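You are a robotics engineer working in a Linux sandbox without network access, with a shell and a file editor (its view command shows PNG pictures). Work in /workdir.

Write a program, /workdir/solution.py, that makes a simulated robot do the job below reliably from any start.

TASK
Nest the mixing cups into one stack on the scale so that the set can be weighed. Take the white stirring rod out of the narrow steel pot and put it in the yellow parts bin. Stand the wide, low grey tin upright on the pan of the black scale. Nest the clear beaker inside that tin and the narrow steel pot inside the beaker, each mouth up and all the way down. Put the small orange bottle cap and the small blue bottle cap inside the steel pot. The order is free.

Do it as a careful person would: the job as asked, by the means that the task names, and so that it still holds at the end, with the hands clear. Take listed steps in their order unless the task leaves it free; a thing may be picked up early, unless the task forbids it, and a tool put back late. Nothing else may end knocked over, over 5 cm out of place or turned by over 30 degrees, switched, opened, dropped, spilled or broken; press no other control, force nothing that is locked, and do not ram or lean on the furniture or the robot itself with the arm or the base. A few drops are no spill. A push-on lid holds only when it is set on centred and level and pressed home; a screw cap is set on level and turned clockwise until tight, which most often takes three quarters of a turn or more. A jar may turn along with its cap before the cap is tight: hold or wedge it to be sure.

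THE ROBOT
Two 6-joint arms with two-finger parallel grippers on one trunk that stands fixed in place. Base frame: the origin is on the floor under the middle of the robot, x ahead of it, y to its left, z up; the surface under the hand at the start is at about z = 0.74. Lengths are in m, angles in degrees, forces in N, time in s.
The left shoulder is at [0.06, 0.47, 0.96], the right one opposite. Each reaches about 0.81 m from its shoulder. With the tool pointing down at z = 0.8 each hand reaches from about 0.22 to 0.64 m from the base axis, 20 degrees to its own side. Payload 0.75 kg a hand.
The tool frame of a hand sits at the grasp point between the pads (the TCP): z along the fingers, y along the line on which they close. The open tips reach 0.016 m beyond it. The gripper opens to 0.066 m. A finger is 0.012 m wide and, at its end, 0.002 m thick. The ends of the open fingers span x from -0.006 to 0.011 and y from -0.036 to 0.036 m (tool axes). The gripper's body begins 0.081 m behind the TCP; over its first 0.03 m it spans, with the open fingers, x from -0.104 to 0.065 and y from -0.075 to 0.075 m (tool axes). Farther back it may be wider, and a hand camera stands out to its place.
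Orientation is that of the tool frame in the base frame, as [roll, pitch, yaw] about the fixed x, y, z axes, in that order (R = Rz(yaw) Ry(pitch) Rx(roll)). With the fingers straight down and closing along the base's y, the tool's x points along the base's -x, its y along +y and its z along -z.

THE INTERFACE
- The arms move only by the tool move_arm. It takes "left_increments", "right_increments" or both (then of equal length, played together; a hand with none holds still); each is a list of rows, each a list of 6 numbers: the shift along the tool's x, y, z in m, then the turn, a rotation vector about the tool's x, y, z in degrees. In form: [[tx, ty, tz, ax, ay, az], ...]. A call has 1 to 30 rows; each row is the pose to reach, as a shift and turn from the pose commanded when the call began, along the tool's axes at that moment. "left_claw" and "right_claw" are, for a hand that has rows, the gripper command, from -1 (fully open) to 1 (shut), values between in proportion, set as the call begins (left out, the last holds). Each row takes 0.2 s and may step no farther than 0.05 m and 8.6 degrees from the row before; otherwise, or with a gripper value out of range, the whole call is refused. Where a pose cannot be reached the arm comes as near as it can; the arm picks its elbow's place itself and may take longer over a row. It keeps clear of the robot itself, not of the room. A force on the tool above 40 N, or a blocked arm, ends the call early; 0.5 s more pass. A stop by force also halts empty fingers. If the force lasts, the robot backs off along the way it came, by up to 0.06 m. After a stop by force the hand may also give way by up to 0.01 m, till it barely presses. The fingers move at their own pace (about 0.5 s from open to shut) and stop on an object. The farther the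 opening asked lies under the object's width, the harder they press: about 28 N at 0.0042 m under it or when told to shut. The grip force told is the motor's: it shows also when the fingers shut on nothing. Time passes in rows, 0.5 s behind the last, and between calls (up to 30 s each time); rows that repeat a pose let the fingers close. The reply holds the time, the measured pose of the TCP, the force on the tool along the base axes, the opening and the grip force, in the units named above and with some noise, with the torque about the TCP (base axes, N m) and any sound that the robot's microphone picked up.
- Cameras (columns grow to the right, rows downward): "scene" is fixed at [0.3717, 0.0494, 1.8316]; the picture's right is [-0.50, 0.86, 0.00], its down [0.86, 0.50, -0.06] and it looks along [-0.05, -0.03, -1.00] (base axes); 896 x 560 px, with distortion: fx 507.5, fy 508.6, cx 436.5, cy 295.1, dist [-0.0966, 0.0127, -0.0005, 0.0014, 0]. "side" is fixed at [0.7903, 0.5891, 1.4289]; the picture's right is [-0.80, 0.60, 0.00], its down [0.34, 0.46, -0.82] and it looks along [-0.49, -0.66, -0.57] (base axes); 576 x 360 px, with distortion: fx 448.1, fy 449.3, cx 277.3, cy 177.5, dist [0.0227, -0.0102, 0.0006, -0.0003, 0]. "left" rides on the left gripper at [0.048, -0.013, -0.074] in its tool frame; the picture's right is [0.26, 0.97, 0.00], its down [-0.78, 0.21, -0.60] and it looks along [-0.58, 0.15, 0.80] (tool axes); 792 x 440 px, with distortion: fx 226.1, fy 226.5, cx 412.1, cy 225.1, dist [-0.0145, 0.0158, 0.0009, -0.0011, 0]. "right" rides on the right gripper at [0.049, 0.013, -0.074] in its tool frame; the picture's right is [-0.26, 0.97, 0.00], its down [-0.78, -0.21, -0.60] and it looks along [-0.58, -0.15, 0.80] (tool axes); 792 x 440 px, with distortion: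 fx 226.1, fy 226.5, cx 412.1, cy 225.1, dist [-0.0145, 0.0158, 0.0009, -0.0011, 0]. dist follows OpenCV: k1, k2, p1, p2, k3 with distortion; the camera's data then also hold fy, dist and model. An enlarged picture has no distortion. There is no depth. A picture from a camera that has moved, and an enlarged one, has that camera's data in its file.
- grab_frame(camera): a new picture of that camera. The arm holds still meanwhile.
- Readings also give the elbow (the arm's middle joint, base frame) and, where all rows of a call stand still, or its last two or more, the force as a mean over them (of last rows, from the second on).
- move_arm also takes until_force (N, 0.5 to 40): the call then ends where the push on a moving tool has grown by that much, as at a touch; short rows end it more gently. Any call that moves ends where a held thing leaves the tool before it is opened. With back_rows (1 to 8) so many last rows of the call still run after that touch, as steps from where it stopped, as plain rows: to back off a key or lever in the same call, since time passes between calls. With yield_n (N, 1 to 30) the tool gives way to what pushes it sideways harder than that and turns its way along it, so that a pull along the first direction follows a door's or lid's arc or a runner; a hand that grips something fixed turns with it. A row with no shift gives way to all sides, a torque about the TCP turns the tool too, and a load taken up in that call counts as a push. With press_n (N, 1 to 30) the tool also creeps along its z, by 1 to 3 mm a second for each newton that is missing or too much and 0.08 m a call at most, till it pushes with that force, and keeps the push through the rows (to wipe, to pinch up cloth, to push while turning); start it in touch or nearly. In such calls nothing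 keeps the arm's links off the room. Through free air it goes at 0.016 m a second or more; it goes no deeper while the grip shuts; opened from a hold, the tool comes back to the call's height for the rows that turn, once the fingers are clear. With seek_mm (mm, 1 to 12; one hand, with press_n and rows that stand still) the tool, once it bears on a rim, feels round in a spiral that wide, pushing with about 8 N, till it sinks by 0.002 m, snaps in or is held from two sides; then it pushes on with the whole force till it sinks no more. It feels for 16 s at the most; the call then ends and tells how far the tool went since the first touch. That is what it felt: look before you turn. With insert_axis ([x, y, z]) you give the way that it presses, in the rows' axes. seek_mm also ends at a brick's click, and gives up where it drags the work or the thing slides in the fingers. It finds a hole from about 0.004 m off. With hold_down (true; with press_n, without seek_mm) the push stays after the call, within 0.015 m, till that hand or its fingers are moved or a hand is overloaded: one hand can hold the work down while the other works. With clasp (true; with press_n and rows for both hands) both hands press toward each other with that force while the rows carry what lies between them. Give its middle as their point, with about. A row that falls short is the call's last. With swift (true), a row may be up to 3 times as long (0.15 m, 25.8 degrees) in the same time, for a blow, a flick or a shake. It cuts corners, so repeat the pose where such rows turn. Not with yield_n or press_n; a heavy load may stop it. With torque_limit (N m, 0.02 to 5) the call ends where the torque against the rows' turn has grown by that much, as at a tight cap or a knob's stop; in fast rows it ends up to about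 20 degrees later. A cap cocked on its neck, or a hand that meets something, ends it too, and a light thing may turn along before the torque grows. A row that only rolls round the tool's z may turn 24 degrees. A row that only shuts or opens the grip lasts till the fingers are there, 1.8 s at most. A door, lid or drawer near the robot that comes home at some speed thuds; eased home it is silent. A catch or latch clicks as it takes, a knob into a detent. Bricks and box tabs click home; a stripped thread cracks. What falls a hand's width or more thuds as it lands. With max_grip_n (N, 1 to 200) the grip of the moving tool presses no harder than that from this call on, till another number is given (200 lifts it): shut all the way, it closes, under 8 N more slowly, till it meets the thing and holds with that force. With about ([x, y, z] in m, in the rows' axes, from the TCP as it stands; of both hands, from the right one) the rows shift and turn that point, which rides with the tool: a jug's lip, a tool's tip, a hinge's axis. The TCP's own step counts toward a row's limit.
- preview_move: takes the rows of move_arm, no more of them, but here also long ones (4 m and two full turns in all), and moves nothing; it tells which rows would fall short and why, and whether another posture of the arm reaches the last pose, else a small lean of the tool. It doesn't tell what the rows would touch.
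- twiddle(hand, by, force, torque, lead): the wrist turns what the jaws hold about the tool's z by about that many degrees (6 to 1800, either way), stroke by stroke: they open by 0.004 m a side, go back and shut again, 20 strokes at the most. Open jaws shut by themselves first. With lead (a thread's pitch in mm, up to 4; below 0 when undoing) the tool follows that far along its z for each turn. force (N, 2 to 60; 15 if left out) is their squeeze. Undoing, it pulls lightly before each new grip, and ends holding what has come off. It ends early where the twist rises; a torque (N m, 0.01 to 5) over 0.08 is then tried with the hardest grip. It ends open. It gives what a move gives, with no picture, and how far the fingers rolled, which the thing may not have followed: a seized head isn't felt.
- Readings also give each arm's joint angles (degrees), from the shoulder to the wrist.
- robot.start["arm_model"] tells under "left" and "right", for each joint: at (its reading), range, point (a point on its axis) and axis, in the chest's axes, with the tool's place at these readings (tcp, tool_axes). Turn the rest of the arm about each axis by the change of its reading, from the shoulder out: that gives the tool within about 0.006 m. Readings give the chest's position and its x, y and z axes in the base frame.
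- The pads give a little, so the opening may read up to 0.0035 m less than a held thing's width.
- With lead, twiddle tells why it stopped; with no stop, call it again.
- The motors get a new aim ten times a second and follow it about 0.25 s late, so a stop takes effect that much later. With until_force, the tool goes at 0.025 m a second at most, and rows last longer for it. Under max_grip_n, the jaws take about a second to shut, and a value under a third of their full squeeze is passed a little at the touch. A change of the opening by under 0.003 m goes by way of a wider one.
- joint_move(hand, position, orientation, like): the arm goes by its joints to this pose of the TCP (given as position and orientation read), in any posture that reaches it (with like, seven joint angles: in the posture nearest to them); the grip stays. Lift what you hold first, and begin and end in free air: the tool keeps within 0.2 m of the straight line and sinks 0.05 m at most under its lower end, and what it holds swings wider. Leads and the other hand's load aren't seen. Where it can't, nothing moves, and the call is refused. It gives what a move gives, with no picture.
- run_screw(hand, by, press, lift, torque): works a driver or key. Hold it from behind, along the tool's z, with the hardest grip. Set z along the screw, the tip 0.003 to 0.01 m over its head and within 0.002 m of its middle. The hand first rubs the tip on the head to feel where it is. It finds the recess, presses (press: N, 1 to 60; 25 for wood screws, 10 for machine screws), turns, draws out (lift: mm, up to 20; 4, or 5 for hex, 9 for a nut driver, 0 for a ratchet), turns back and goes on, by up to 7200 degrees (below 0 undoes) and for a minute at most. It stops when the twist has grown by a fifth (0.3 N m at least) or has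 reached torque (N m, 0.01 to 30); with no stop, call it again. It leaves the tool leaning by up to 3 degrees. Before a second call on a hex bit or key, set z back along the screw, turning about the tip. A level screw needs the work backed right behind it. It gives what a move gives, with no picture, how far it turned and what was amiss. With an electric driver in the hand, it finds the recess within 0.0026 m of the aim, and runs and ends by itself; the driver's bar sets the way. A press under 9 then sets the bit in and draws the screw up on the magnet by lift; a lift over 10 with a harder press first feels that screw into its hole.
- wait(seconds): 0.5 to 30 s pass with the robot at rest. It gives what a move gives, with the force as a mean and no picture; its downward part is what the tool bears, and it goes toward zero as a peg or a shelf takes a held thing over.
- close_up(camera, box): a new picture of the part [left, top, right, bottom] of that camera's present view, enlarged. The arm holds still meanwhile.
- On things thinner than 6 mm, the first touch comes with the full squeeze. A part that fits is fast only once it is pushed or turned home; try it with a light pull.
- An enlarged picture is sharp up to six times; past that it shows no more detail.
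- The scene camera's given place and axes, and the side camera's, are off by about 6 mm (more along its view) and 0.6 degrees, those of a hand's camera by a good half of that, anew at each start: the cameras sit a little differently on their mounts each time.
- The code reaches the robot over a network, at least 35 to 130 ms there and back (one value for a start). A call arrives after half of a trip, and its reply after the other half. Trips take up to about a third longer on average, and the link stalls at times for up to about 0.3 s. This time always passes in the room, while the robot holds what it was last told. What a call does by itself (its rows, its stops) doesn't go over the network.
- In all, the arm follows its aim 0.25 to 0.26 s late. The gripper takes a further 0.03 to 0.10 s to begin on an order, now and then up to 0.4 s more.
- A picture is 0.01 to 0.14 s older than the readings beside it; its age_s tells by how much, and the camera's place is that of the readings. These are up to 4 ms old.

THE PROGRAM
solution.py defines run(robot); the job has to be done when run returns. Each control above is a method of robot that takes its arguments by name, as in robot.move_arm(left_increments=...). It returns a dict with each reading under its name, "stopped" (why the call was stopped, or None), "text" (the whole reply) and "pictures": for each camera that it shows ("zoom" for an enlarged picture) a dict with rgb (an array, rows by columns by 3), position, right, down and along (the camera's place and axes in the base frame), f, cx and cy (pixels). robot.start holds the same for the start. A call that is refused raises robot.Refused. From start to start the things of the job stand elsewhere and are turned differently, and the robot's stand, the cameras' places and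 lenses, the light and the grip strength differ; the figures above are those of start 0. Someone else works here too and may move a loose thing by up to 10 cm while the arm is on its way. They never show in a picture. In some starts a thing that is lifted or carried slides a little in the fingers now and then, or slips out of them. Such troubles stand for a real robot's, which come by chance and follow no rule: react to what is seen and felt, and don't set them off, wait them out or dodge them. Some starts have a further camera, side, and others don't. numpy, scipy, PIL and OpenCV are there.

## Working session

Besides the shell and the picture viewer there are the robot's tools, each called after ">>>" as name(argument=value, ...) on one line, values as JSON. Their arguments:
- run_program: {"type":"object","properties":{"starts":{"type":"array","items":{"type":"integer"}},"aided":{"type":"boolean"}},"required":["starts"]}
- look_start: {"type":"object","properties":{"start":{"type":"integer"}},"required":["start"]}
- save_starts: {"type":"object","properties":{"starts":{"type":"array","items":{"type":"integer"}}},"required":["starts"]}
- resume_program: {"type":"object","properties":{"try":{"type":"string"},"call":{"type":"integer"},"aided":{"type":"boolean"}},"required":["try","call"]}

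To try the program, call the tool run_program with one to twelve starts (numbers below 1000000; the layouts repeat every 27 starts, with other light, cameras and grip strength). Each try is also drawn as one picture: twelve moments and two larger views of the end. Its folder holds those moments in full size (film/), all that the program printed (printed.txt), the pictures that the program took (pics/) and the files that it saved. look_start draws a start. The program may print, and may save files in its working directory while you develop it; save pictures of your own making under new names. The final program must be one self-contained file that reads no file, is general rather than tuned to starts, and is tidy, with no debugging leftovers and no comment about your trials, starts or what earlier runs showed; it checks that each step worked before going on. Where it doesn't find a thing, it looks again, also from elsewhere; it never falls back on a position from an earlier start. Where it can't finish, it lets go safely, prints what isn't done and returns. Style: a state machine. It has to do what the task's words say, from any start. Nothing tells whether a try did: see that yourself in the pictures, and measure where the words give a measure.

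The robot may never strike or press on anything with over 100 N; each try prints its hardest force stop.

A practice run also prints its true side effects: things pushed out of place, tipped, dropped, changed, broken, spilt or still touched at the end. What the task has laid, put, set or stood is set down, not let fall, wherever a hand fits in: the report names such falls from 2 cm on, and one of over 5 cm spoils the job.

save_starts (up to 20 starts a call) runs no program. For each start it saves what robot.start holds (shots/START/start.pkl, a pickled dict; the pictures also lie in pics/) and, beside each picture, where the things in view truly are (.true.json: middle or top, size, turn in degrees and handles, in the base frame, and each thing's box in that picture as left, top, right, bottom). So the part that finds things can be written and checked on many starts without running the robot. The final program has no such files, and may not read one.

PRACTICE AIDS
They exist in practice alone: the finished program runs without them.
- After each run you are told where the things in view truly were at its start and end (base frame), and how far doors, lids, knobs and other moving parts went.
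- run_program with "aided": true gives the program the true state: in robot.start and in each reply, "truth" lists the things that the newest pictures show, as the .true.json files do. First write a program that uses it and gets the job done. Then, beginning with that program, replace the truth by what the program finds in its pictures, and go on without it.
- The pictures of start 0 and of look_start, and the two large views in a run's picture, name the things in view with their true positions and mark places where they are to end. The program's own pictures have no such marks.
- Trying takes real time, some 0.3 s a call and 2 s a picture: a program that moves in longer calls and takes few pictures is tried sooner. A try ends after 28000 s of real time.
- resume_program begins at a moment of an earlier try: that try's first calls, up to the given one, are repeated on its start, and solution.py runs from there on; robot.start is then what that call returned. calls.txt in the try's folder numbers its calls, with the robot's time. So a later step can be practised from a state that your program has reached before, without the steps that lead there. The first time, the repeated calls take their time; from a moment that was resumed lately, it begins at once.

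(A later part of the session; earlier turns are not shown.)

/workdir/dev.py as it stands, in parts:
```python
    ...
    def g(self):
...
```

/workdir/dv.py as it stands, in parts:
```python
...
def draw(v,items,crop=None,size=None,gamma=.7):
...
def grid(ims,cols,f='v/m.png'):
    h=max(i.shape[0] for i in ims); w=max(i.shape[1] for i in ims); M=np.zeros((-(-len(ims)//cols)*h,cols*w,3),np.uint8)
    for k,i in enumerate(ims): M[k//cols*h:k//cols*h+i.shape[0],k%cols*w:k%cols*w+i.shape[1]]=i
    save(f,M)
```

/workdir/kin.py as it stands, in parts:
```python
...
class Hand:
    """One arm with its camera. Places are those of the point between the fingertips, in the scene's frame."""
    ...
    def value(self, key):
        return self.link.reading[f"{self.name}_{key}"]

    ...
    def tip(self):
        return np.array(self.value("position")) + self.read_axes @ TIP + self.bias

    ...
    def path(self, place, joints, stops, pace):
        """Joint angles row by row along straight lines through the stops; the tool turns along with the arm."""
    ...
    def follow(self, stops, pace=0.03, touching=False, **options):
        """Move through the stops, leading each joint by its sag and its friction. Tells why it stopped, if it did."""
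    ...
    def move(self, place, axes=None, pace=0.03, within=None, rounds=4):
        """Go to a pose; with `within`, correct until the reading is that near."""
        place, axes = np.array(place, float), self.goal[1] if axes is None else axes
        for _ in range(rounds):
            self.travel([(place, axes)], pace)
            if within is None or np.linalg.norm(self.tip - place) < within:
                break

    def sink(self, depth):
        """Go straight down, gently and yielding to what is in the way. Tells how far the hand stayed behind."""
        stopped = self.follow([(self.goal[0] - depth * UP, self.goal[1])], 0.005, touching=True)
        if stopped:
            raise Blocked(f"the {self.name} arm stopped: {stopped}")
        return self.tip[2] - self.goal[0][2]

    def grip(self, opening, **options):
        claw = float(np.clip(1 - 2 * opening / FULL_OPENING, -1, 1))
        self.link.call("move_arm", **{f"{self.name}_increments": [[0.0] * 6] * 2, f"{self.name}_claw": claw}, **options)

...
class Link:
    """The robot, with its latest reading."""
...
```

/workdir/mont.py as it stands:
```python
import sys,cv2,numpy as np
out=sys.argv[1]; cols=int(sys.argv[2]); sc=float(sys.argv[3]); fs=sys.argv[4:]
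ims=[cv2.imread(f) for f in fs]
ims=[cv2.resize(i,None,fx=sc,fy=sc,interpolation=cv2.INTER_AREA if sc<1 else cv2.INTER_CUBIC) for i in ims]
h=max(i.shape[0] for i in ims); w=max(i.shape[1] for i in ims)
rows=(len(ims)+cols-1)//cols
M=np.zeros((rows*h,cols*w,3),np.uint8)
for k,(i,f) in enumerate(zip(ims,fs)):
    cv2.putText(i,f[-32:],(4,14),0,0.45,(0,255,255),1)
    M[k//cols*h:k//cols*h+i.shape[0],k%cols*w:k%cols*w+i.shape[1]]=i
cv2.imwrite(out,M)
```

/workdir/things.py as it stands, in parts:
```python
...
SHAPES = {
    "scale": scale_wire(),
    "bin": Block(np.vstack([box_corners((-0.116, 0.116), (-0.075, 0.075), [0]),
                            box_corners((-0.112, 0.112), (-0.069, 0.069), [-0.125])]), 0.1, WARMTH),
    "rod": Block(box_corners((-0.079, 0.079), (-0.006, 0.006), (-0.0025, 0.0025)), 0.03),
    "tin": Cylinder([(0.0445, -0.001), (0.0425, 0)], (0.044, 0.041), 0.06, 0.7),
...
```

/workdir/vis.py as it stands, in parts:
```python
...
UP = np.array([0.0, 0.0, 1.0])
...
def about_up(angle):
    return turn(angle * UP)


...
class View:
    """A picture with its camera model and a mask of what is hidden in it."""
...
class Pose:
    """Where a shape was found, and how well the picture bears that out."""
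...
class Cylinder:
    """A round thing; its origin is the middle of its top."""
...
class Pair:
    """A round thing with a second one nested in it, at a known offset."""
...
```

```bash
cd /workdir; R=runs/014_start5; ls $R/pics | tail -22 | tr '\n' ' '; ls $R/film | tr '\n' ' '; tail -22 $R/calls.txt | cut -c1-150; python mont.py v/m.png 3 0.6 $R/L168.jpg $R/L169.jpg $R/L174.jpg $R/L073.jpg $R/L177.jpg $R/L178.jpg
```

```text
423_left.json 423_left.png 427_zoom.json 427_zoom.png 430_scene.json 430_scene.png 431_zoom.json 431_zoom.png 432_zoom.json 432_zoom.png 433_zoom.json 433_zoom.png 434_zoom.json 434_zoom.png 435_zoom.json 435_zoom.png 436_zoom.json 436_zoom.png 437_zoom.json 437_zoom.png 438_zoom.json 438_zoom.png 00_0s.png 01_34s.png 02_66s.png 03_90s.png 04_119s.png 05_162s.png 06_212s.png 07_281s.png 08_376s.png 09_438s.png 10_474s.png 11_525s.png 381 503.2 s move_arm
382 504.5 s move_arm
383 504.6 s grab_frame
384 506.6 s move_arm
385 506.7 s grab_frame
386 509.8 s move_arm
387 509.9 s grab_frame
388 511.5 s move_arm
389 512.5 s move_arm
390 514.3 s move_arm
391 514.4 s close_up
392 518.2 s move_arm
393 519.6 s move_arm
394 519.8 s grab_frame
395 520.5 s close_up
396 520.8 s close_up
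397 521.1 s close_up
398 521.5 s close_up
399 521.8 s close_up
400 522.1 s close_up
401 524.8 s close_up
402 525.1 s close_up
```

View /workdir/v/m.png

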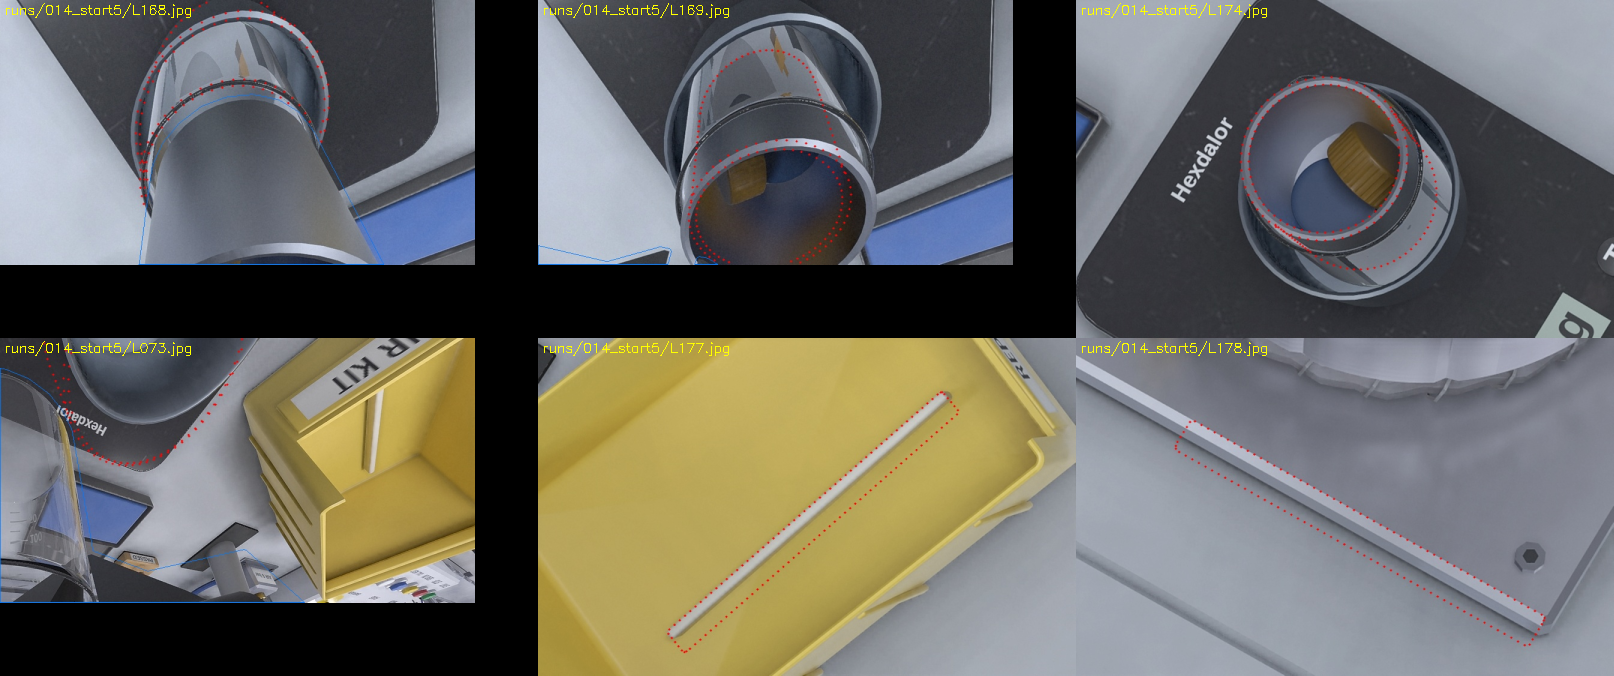

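```bash
cd /workdir; R=runs/014_start5; cat > ld.py <<'E'
from things import *
import pickle
np.set_printoptions(suppress=True,precision=1,linewidth=200)
def load(f):
    d=pickle.load(open(f,'rb')); v=View.__new__(View); v.__dict__.update(d['view']); v.rgb=cv2.imdecode(d['rgb'],-1); v.hidden=cv2.imdecode(d['hidden'],-1); v._cache={}
    sh=Pair(SHAPES['tin'],SHAPES['beaker'],d['offset']) if d['name']=='Pair' else SHAPES.get(d['name'])
    return v,sh,Pose(*d['prior']),Pose(*d['found']),d
E
python - <<'E'
from ld import *
from dv import grid,draw
ims=[]
for n in (69,70,164):
    v,sh,pr,f,d=load('runs/014_start5/L%03d.pkl'%n); ims.append(draw(v,[(Cylinder([(.0355,-.001)],(.035,.035),.095,1),f)],1.25,520,.8))
grid(ims,3)
E
tail -3 $R/log.txt | cut -c1-100; python - <<'E'
import json,glob
for f in sorted(glob.glob('/workdir/runs/014_start5/pics/42[37]_*.json')): print(f,open(f).read()[:100])
E
```

```text
   L178 #402 find_rod rod off [-10.2   6.2  -3.3] lean [0. 0.] sup 0.65 seen 1.00
  AT scale [459.  35. 758.] bin [448. 288. 865.] tin [455.  17. 818.] beaker [455.  15. 857.] pot [4
PLAN #402 t=520
/workdir/runs/014_start5/pics/423_left.json {"position": [0.384, 0.0428, 0.9405], "right": [0.6041, 0.7957, -0.044], "down": [0.4822, -0.3211, 0
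/workdir/runs/014_start5/pics/427_zoom.json {"position": [0.3839, 0.0415, 0.9713], "right": [0.6089, 0.7922, -0.0415], "down": [0.4783, -0.325, 
```

View /workdir/v/m.png

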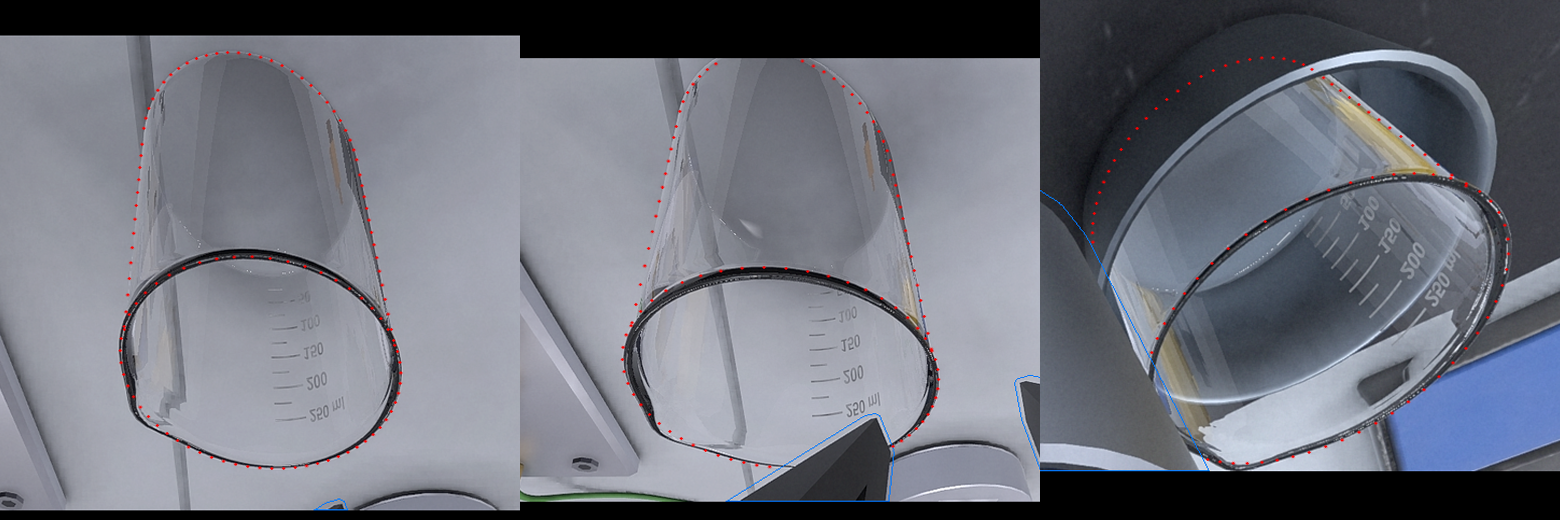

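```bash
cd /workdir; cat > solution.py <<'E'
import sys; sys.path.insert(0,'/workdir')
from plan import *
import pickle
np.set_printoptions(suppress=True,precision=1,linewidth=200)
def run(robot):
    st=pickle.load(open('/workdir/shots/5/start.pkl','rb')); now=robot.start
    class R:
        start=st
        def __getattr__(s,n): return getattr(robot,n)
    L=Link(R()); L.reading=robot.wait(seconds=.5); h=Hand(L,'left'); h.bias=np.array([-7.2,-3.3,3.6])/1000; h.goal=h.tip,h.read_axes
    def T(tag):
        r=robot.grab_frame(camera='left'); t={x['name']:x for x in r['truth']}
        print(tag,'tip',h.tip*1000,'F',h.value('ft_force'),'w',h.opening,*[(t[n]['centre'],t[n]['tilt'],t[n]['yaw'],t[n]['foot_top_z']) for n in('stirrer pot','lab beaker') if n in t])
    T('start'); h.grip(.016); p=np.array([.4348,-.0097,.8665]); h.move(p+.004*UP,within=.001,pace=.01); h.grip(0); T('gripped')
    A=h.goal[1]; c=p+A[:,1]*.0293
    h.move(p+.02*UP,pace=.01); T('up')
    for ang in(0,11,22):
        Z=about_up(math.radians(ang)); q=c+Z@(p-c)
        h.move(q+.02*UP,Z@A,within=.001)
        for d in(.018,.008,.008,.008):
            lag=h.sink(d); T('yaw %d lag %.1f'%(ang,lag*1000))
            if lag>.012: break
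        h.move(q+.02*UP,pace=.01)
E
```

```text
(no output)
```

>>> resume_program(try="014_start5", call=390, aided=true)

```text
start 5: the program ran to its end; ended at 556 s after 41 calls; force stops 0; side effects: stick pot is still touched; picture: runs/015_start5/film.png
truly, at the start (base frame, m): stirring rod middle [0.3, 0.209, 0.816], turned -90.0 degrees; repair kit bin middle [0.456, 0.291, 0.802], turned -21.0 degrees; scrap tin middle [0.263, -0.154, 0.77], turned 149.0 degrees; bench scale pan top [0.468, 0.038, 0.758], turned -90.0 degrees; lab beaker middle [0.399, -0.269, 0.787], turned 118.0 degrees; stirrer pot middle [0.3, 0.228, 0.78], turned -90.0 degrees; lid middle [0.28, 0.108, 0.748], turned -90.0 degrees; lid middle [0.28, -0.022, 0.748], turned -90.0 degrees; bench scale tare button middle [0.364, -0.017, 0.759], slid to -0.0 (shut 0.0, open 0.002); bench scale middle [0.45, 0.038, 0.749], turned -90.0 degrees; barcode scanner middle [0.64, 0.328, 0.836], turned 90.0 degrees; bore gauge middle [0.63, -0.142, 0.91], turned -90.0 degrees
truly, at the end (base frame, m): stirring rod middle [0.441, 0.297, 0.75], turned -101.0 degrees; repair kit bin middle [0.456, 0.291, 0.802], turned -21.0 degrees; scrap tin middle [0.462, 0.018, 0.788], turned 146.0 degrees; bench scale pan top [0.468, 0.038, 0.758], turned -90.0 degrees; lab beaker middle [0.463, 0.019, 0.828], turned 162.0 degrees; stirrer pot middle [0.462, 0.019, 0.849], turned -25.0 degrees; lid middle [0.461, 0.007, 0.831], turned -19.0 degrees; lid middle [0.461, 0.028, 0.821], turned -44.0 degrees; bench scale middle [0.45, 0.038, 0.749], turned -90.0 degrees; bench scale tare button middle [0.364, -0.017, 0.759], slid to -0.0 (shut 0.0, open 0.002); bore gauge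 middle [0.63, -0.142, 0.91], turned -90.0 degrees; ink pad middle [0.66, 0.098, 0.748], turned -90.0 degrees; stator middle [0.45, -0.5, 0.907], turned 95.0 degrees; rubber stamp middle [0.69, 0.208, 0.778], turned -90.0 degrees; barcode scanner middle [0.64, 0.328, 0.836], turned 90.0 degrees; barcode scanner trigger middle [0.674, 0.328, 0.865], turned to -0.0 degrees (shut 0.0, open 12.0)
truly, parts that move: bench scale tare button slides from 0 (shut) to 2 (open) mm: -0 at the start, -0 to -0 on the way, -0 at the end; earthing finger slides from 0 (shut) to 12 (open) mm: 6 at the start, 6 to 6 on the way, 6 at the end; air valve turns from 0 (shut) to 90 (open) degrees: 90 at the start, 90 to 90 on the way, 90 at the end; index button slides from 0 (shut) to 4 (open) mm: -0 at the start, -0 to -0 on the way, -0 at the end; barcode scanner trigger turns from 0 (shut) to 12 (open) degrees: -0 at the start, -0 to -0 on the way, -0 at the end
start tip [433.4 -10.6 904.4] F [-1.7, 1.5, -9.1] w 0.0088 ([0.464, 0.018, 0.835], 1, -44.0, [0.794, 0.875]) ([0.465, 0.017, 0.809], 0, 142.0, [0.762, 0.857])
gripped tip [434.8  -9.  872.6] F [-2.0, 2.6, -3.1] w 0.003 ([0.465, 0.018, 0.835], 0, -45.0, [0.795, 0.875]) ([0.466, 0.017, 0.81], 0, 140.0, [0.762, 0.858])
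up tip [433.4  -7.3 879.2] F [-1.1, 0.7, -12.2] w 0.003 ([0.463, 0.019, 0.842], 1, -46.0, [0.801, 0.882]) ([0.464, 0.019, 0.816], 1, 140.0, [0.768, 0.865])
yaw 0 lag 4.0 tip [435.8 -10.9 872.5] F [5.5, -7.2, 6.9] w 0.003 ([0.466, 0.016, 0.835], 1, -46.0, [0.794, 0.875]) ([0.467, 0.015, 0.809], 0, 140.0, [0.762, 0.857])
yaw 0 lag 9.8 tip [436.2 -12.8 870.3] F [7.1, -8.8, 10.4] w 0.003 ([0.466, 0.015, 0.833], 2, -45.0, [0.792, 0.874]) ([0.467, 0.014, 0.81], 1, 141.0, [0.762, 0.858])
yaw 0 lag 15.8 tip [436.7 -15.1 868.3] F [8.8, -12.4, 14.3] w 0.003 ([0.466, 0.013, 0.832], 3, -45.0, [0.79, 0.873]) ([0.467, 0.013, 0.81], 2, 141.0, [0.761, 0.859])
yaw 11 lag 1.3 tip [437.1 -14.7 869.8] F [-1.6, 3.3, 3.6] w 0.003 ([0.462, 0.016, 0.832], 1, -36.0, [0.791, 0.873]) ([0.463, 0.016, 0.81], 1, 151.0, [0.762, 0.859])
yaw 11 lag 8.0 tip [437.8 -17.4 868.5] F [-2.2, 2.8, 7.9] w 0.003 ([0.463, 0.014, 0.832], 2, -35.0, [0.79, 0.873]) ([0.464, 0.014, 0.81], 1, 151.0, [0.761, 0.859])
yaw 11 lag 15.8 tip [438.4 -19.2 868.3] F [2.2, -3.3, 13.9] w 0.003 ([0.464, 0.013, 0.832], 3, -35.0, [0.789, 0.874]) ([0.465, 0.013, 0.81], 2, 151.0, [0.761, 0.86])
yaw 22 lag 2.8 tip [444.9 -16.7 871.3] F [3.2, -5.1, 4.7] w 0.003 ([0.465, 0.016, 0.833], 1, -25.0, [0.792, 0.874]) ([0.466, 0.016, 0.812], 1, 162.0, [0.763, 0.86])
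yaw 22 lag 8.0 tip [445.4 -18.5 868.5] F [-0.7, -0.6, 9.2] w 0.003 ([0.465, 0.016, 0.831], 2, -24.0, [0.79, 0.872]) ([0.467, 0.015, 0.81], 1, 163.0, [0.761, 0.858])
yaw 22 lag 15.6 tip [446.2 -21.2 868.1] F [11.5, -16.5, 13.9] w 0.003 ([0.466, 0.014, 0.831], 3, -24.0, [0.789, 0.873]) ([0.467, 0.014, 0.81], 2, 163.0, [0.761, 0.86])
```

```bash
cd /workdir; cat > e_jam.py <<'E'
import sys; sys.path.insert(0,'/workdir')
from plan import *
import pickle
np.set_printoptions(suppress=True,precision=1,linewidth=200)
ANG=13
def run(robot):
    st=pickle.load(open('/workdir/shots/5/start.pkl','rb'))
    class R:
        start=st
        def __getattr__(s,n): return getattr(robot,n)
    L=Link(R()); L.reading=robot.wait(seconds=.5); h=Hand(L,'left'); h.bias=np.array([-7.2,-3.3,3.6])/1000; h.goal=h.tip,h.read_axes
    def T(tag):
        r=robot.grab_frame(camera='left'); t={x['name']:x for x in r['truth']}; a,b=t['stirrer pot'],t['lab beaker']
        print(tag,'tipz %.0f'%(h.tip[2]*1000),'Fz',h.value('ft_force')[2],'pot',a['centre'],a['tilt'],a['yaw'],'bk',b['centre'],b['tilt'],b['yaw'],'rel',(b['yaw']-a['yaw'])%360)
    p=h.tip; A=h.read_axes; c=p+A[:,1]*.0293
    h.move(p-.025*UP,A,pace=.008); T('in')
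    Z=about_up(math.radians(ANG)); q=c+Z@(p-c)
    h.move(q-.028*UP,Z@A,pace=.008); T('turned')
    for d in(.03,.008,.006,.006,.006):
        lag=h.sink(d); T('lag %.1f'%(lag*1000))
        if lag>.005: break
    h.grip(.009); T('open'); h.move(h.tip+.03*UP); T('end')
E
cp e_jam.py solution.py
```

```text
(no output)
```

>>> resume_program(try="014_start5", call=382, aided=true)

```text
start 5: the program ran to its end; ended at 519 s after 17 calls; force stops 0; side effects: none; picture: runs/016_start5/film.png
truly, at the start (base frame, m): stirring rod middle [0.3, 0.209, 0.816], turned -90.0 degrees; repair kit bin middle [0.456, 0.291, 0.802], turned -21.0 degrees; scrap tin middle [0.263, -0.154, 0.77], turned 149.0 degrees; bench scale pan top [0.468, 0.038, 0.758], turned -90.0 degrees; lab beaker middle [0.399, -0.269, 0.787], turned 118.0 degrees; stirrer pot middle [0.3, 0.228, 0.78], turned -90.0 degrees; lid middle [0.28, 0.108, 0.748], turned -90.0 degrees; lid middle [0.28, -0.022, 0.748], turned -90.0 degrees; bench scale tare button middle [0.364, -0.017, 0.759], slid to -0.0 (shut 0.0, open 0.002); bench scale middle [0.45, 0.038, 0.749], turned -90.0 degrees; barcode scanner middle [0.64, 0.328, 0.836], turned 90.0 degrees; bore gauge middle [0.63, -0.142, 0.91], turned -90.0 degrees
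truly, at the end (base frame, m): stirring rod middle [0.441, 0.297, 0.75], turned -101.0 degrees; repair kit bin middle [0.456, 0.291, 0.802], turned -21.0 degrees; scrap tin middle [0.463, 0.02, 0.788], turned 148.0 degrees; bench scale pan top [0.468, 0.038, 0.758], turned -90.0 degrees; lab beaker middle [0.465, 0.018, 0.809], turned 142.0 degrees; stirrer pot middle [0.464, 0.019, 0.834], turned -31.0 degrees; lid middle [0.463, 0.007, 0.817], turned -27.0 degrees; lid middle [0.465, 0.028, 0.806], turned -50.0 degrees; bench scale middle [0.45, 0.038, 0.749], turned -90.0 degrees; bench scale tare button middle [0.364, -0.017, 0.759], slid to -0.0 (shut 0.0, open 0.002); bore gauge middle [0.63, -0.142, 0.91], turned -90.0 degrees; ink pad middle [0.66, 0.098, 0.748], turned -90.0 degrees; stator middle [0.45, -0.5, 0.907], turned 95.0 degrees; rubber stamp middle [0.69, 0.208, 0.778], turned -90.0 degrees; barcode scanner middle [0.64, 0.328, 0.836], turned 90.0 degrees; barcode scanner trigger middle [0.674, 0.328, 0.865], turned to -0.0 degrees (shut 0.0, open 12.0)
truly, parts that move: bench scale tare button slides from 0 (shut) to 2 (open) mm: -0 at the start, -0 to -0 on the way, -0 at the end; earthing finger slides from 0 (shut) to 12 (open) mm: 6 at the start, 6 to 6 on the way, 6 at the end; air valve turns from 0 (shut) to 90 (open) degrees: 90 at the start, 90 to 90 on the way, 90 at the end; index button slides from 0 (shut) to 4 (open) mm: -0 at the start, -0 to -0 on the way, -0 at the end; barcode scanner trigger turns from 0 (shut) to 12 (open) degrees: -0 at the start, -0 to -0 on the way, -0 at the end
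in tipz 902 Fz 6.1 pot [0.462, 0.019, 0.869] 1 -44.0 bk [0.463, 0.018, 0.809] 0 142.0 rel 186.0
turned tipz 909 Fz -5.8 pot [0.461, 0.02, 0.876] 1 -31.0 bk [0.463, 0.019, 0.809] 0 143.0 rel 174.0
lag 1.4 tipz 880 Fz 4.7 pot [0.462, 0.018, 0.848] 1 -31.0 bk [0.464, 0.017, 0.81] 1 143.0 rel 174.0
lag 1.4 tipz 872 Fz 5.4 pot [0.462, 0.017, 0.84] 1 -31.0 bk [0.464, 0.017, 0.81] 1 143.0 rel 174.0
lag 3.8 tipz 869 Fz 8.5 pot [0.463, 0.018, 0.837] 1 -31.0 bk [0.464, 0.017, 0.81] 1 143.0 rel 174.0
lag 7.2 tipz 866 Fz 10.9 pot [0.464, 0.017, 0.835] 1 -31.0 bk [0.465, 0.016, 0.81] 1 142.0 rel 173.0
open tipz 862 Fz 4.7 pot [0.464, 0.019, 0.834] 1 -31.0 bk [0.465, 0.018, 0.809] 0 142.0 rel 173.0
end tipz 893 Fz -5.7 pot [0.464, 0.019, 0.834] 1 -31.0 bk [0.465, 0.018, 0.809] 0 142.0 rel 173.0
```

```bash
cd /workdir; python - <<'E'
s=open('e_jam.py').read()
s=s[:s.index('    p=h.tip; A=')]+'''    A=h.read_axes; h.grip(.044); c=np.array([.4348,-.0097,0])+A[:,1]*.0293*[1,1,0]; c[2]=.885
    h.move(c,A,within=.001); T('over'); g=c.copy(); g[2]=.868
    for k in range(12):
        r=h.follow([(g.copy(),A)],.005,touching=True); T('lag %.1f side %s %s'%((h.tip[2]-g[2])*1000,(h.tip-c)[:2]*1000,r))
        if r: break
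        g[:2]-=(h.tip-c)[:2]*.8; g[2]-=.005
    h.move(c+.02*UP); T('end')
'''
open('solution.py','w').write(s)
E
```

```text
(no output)
```

>>> resume_program(try="014_start5", call=390, aided=true)

```text
start 5: the program ran to its end; ended at 536 s after 26 calls; force stops 0; side effects: none; picture: runs/017_start5/film.png
truly, at the start (base frame, m): stirring rod middle [0.3, 0.209, 0.816], turned -90.0 degrees; repair kit bin middle [0.456, 0.291, 0.802], turned -21.0 degrees; scrap tin middle [0.263, -0.154, 0.77], turned 149.0 degrees; bench scale pan top [0.468, 0.038, 0.758], turned -90.0 degrees; lab beaker middle [0.399, -0.269, 0.787], turned 118.0 degrees; stirrer pot middle [0.3, 0.228, 0.78], turned -90.0 degrees; lid middle [0.28, 0.108, 0.748], turned -90.0 degrees; lid middle [0.28, -0.022, 0.748], turned -90.0 degrees; bench scale tare button middle [0.364, -0.017, 0.759], slid to -0.0 (shut 0.0, open 0.002); bench scale middle [0.45, 0.038, 0.749], turned -90.0 degrees; barcode scanner middle [0.64, 0.328, 0.836], turned 90.0 degrees; bore gauge middle [0.63, -0.142, 0.91], turned -90.0 degrees
truly, at the end (base frame, m): stirring rod middle [0.441, 0.297, 0.75], turned -101.0 degrees; repair kit bin middle [0.456, 0.291, 0.802], turned -21.0 degrees; scrap tin middle [0.46, 0.022, 0.788], turned 147.0 degrees; lab beaker middle [0.46, 0.022, 0.809], turned 143.0 degrees; stirrer pot middle [0.458, 0.023, 0.828], turned -44.0 degrees; lid middle [0.454, 0.012, 0.811], turned -40.0 degrees; lid middle [0.461, 0.031, 0.8], turned -63.0 degrees; bench scale middle [0.45, 0.038, 0.749], turned -90.0 degrees; bench scale tare button middle [0.364, -0.017, 0.759], slid to -0.0 (shut 0.0, open 0.002); ink pad middle [0.66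, 0.098, 0.748], turned -90.0 degrees; bore gauge middle [0.63, -0.142, 0.91], turned -90.0 degrees; stator middle [0.45, -0.5, 0.907], turned 95.0 degrees; rubber stamp middle [0.69, 0.208, 0.778], turned -90.0 degrees; barcode scanner middle [0.64, 0.328, 0.836], turned 90.0 degrees; barcode scanner trigger middle [0.674, 0.328, 0.865], turned to -0.0 degrees (shut 0.0, open 12.0); earthing finger middle [0.571, -0.5, 0.809], slid to 0.006 (shut 0.0, open 0.012)
truly, parts that move: bench scale tare button slides from 0 (shut) to 2 (open) mm: -0 at the start, -0 to -0 on the way, -0 at the end; earthing finger slides from 0 (shut) to 12 (open) mm: 6 at the start, 6 to 6 on the way, 6 at the end; barcode scanner trigger turns from 0 (shut) to 12 (open) degrees: -0 at the start, -0 to -0 on the way, -0 at the end
over tipz 885 Fz -3.6 pot [0.464, 0.018, 0.835] 1 -44.0 bk [0.465, 0.017, 0.809] 0 142.0 rel 186.0
lag 2.8 side [ 0.1 -1.3] None tipz 871 Fz 7.0 pot [0.464, 0.018, 0.835] 1 -44.0 bk [0.465, 0.017, 0.809] 0 142.0 rel 186.0
lag 3.9 side [ 1.3 -1.5] None tipz 867 Fz 11.1 pot [0.463, 0.018, 0.833] 1 -44.0 bk [0.465, 0.017, 0.809] 0 142.0 rel 186.0
lag 9.0 side [-0.3  0.5] None tipz 867 Fz 1.5 pot [0.462, 0.02, 0.833] 1 -44.0 bk [0.463, 0.019, 0.809] 0 142.0 rel 186.0
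lag 13.4 side [ 1.1 -0.4] None tipz 866 Fz 12.8 pot [0.463, 0.019, 0.832] 1 -44.0 bk [0.464, 0.018, 0.809] 0 142.0 rel 186.0
lag 16.3 side [ 1.9 -1.4] None tipz 864 Fz 16.7 pot [0.463, 0.018, 0.831] 0 -44.0 bk [0.464, 0.017, 0.809] 0 143.0 rel 187.0
lag 21.2 side [ 1.3 -1.3] None tipz 864 Fz 7.5 pot [0.463, 0.018, 0.83] 0 -44.0 bk [0.464, 0.017, 0.809] 0 142.0 rel 186.0
lag 26.1 side [ 0.9 -0.9] None tipz 864 Fz 10.0 pot [0.463, 0.019, 0.83] 1 -44.0 bk [0.464, 0.018, 0.809] 0 143.0 rel 187.0
lag 30.1 side [ 1.7 -1.6] None tipz 863 Fz 22.6 pot [0.463, 0.018, 0.829] 0 -44.0 bk [0.464, 0.017, 0.809] 0 143.0 rel 187.0
lag 34.6 side [ 0.6 -1. ] fell short tipz 863 Fz 12.6 pot [0.462, 0.019, 0.828] 1 -44.0 bk [0.464, 0.018, 0.809] 0 143.0 rel 187.0
end tipz 900 Fz -8.5 pot [0.458, 0.023, 0.828] 0 -44.0 bk [0.46, 0.022, 0.809] 0 143.0 rel 187.0
```

```bash
cd /workdir; sed 's/^ANG=13/ANG=6.4/' e_jam.py > solution.py
```

```text
(no output)
```

>>> resume_program(try="014_start5", call=382, aided=true)

```text
start 5: the program ran to its end; ended at 518 s after 15 calls; force stops 0; side effects: none; picture: runs/018_start5/film.png
truly, at the start (base frame, m): stirring rod middle [0.3, 0.209, 0.816], turned -90.0 degrees; repair kit bin middle [0.456, 0.291, 0.802], turned -21.0 degrees; scrap tin middle [0.263, -0.154, 0.77], turned 149.0 degrees; bench scale pan top [0.468, 0.038, 0.758], turned -90.0 degrees; lab beaker middle [0.399, -0.269, 0.787], turned 118.0 degrees; stirrer pot middle [0.3, 0.228, 0.78], turned -90.0 degrees; lid middle [0.28, 0.108, 0.748], turned -90.0 degrees; lid middle [0.28, -0.022, 0.748], turned -90.0 degrees; bench scale tare button middle [0.364, -0.017, 0.759], slid to -0.0 (shut 0.0, open 0.002); bench scale middle [0.45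, 0.038, 0.749], turned -90.0 degrees; barcode scanner middle [0.64, 0.328, 0.836], turned 90.0 degrees; bore gauge middle [0.63, -0.142, 0.91], turned -90.0 degrees
truly, at the end (base frame, m): stirring rod middle [0.441, 0.297, 0.75], turned -101.0 degrees; repair kit bin middle [0.456, 0.291, 0.802], turned -21.0 degrees; scrap tin middle [0.463, 0.021, 0.788], turned 148.0 degrees; lab beaker middle [0.464, 0.018, 0.809], turned 141.0 degrees; stirrer pot middle [0.463, 0.019, 0.837], turned -38.0 degrees; lid middle [0.461, 0.008, 0.82], turned -34.0 degrees; lid middle [0.466, 0.028, 0.809], turned -57.0 degrees; bench scale middle [0.45, 0.038, 0.749], turned -90.0 degrees; bench scale tare button middle [0.364, -0.017, 0.759], slid to -0.0 (shut 0.0, open 0.002); bore gauge middle [0.63, -0.142, 0.91], turned -90.0 degrees; ink pad middle [0.66, 0.098, 0.748], turned -90.0 degrees; stator middle [0.45, -0.5, 0.907], turned 95.0 degrees; rubber stamp middle [0.69, 0.208, 0.778], turned -90.0 degrees; barcode scanner middle [0.64, 0.328, 0.836], turned 90.0 degrees; barcode scanner trigger middle [0.674, 0.328, 0.865], turned to -0.0 degrees (shut 0.0, open 12.0); earthing finger middle [0.571, -0.5, 0.809], slid to 0.006 (shut 0.0, open 0.012)
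truly, parts that move: bench scale tare button slides from 0 (shut) to 2 (open) mm: -0 at the start, -0 to -0 on the way, -0 at the end; barcode scanner trigger turns from 0 (shut) to 12 (open) degrees: -0 at the start, -0 to -0 on the way, -0 at the end; earthing finger slides from 0 (shut) to 12 (open) mm: 6 at the start, 6 to 6 on the way, 6 at the end
in tipz 902 Fz 5.9 pot [0.462, 0.02, 0.869] 1 -44.0 bk [0.463, 0.018, 0.809] 0 142.0 rel 186.0
turned tipz 909 Fz -4.1 pot [0.462, 0.02, 0.876] 1 -38.0 bk [0.463, 0.019, 0.809] 0 143.0 rel 181.0
lag 1.2 tipz 880 Fz 4.9 pot [0.463, 0.018, 0.848] 1 -38.0 bk [0.464, 0.017, 0.81] 0 142.0 rel 180.0
lag 1.6 tipz 873 Fz 5.1 pot [0.463, 0.018, 0.84] 1 -37.0 bk [0.464, 0.017, 0.81] 1 142.0 rel 179.0
lag 5.0 tipz 870 Fz 8.5 pot [0.464, 0.017, 0.838] 0 -38.0 bk [0.465, 0.017, 0.81] 1 142.0 rel 180.0
open tipz 868 Fz 6.1 pot [0.463, 0.019, 0.837] 1 -38.0 bk [0.464, 0.018, 0.809] 0 141.0 rel 179.0
end tipz 900 Fz -6.9 pot [0.463, 0.019, 0.837] 1 -38.0 bk [0.464, 0.018, 0.809] 0 141.0 rel 179.0
```

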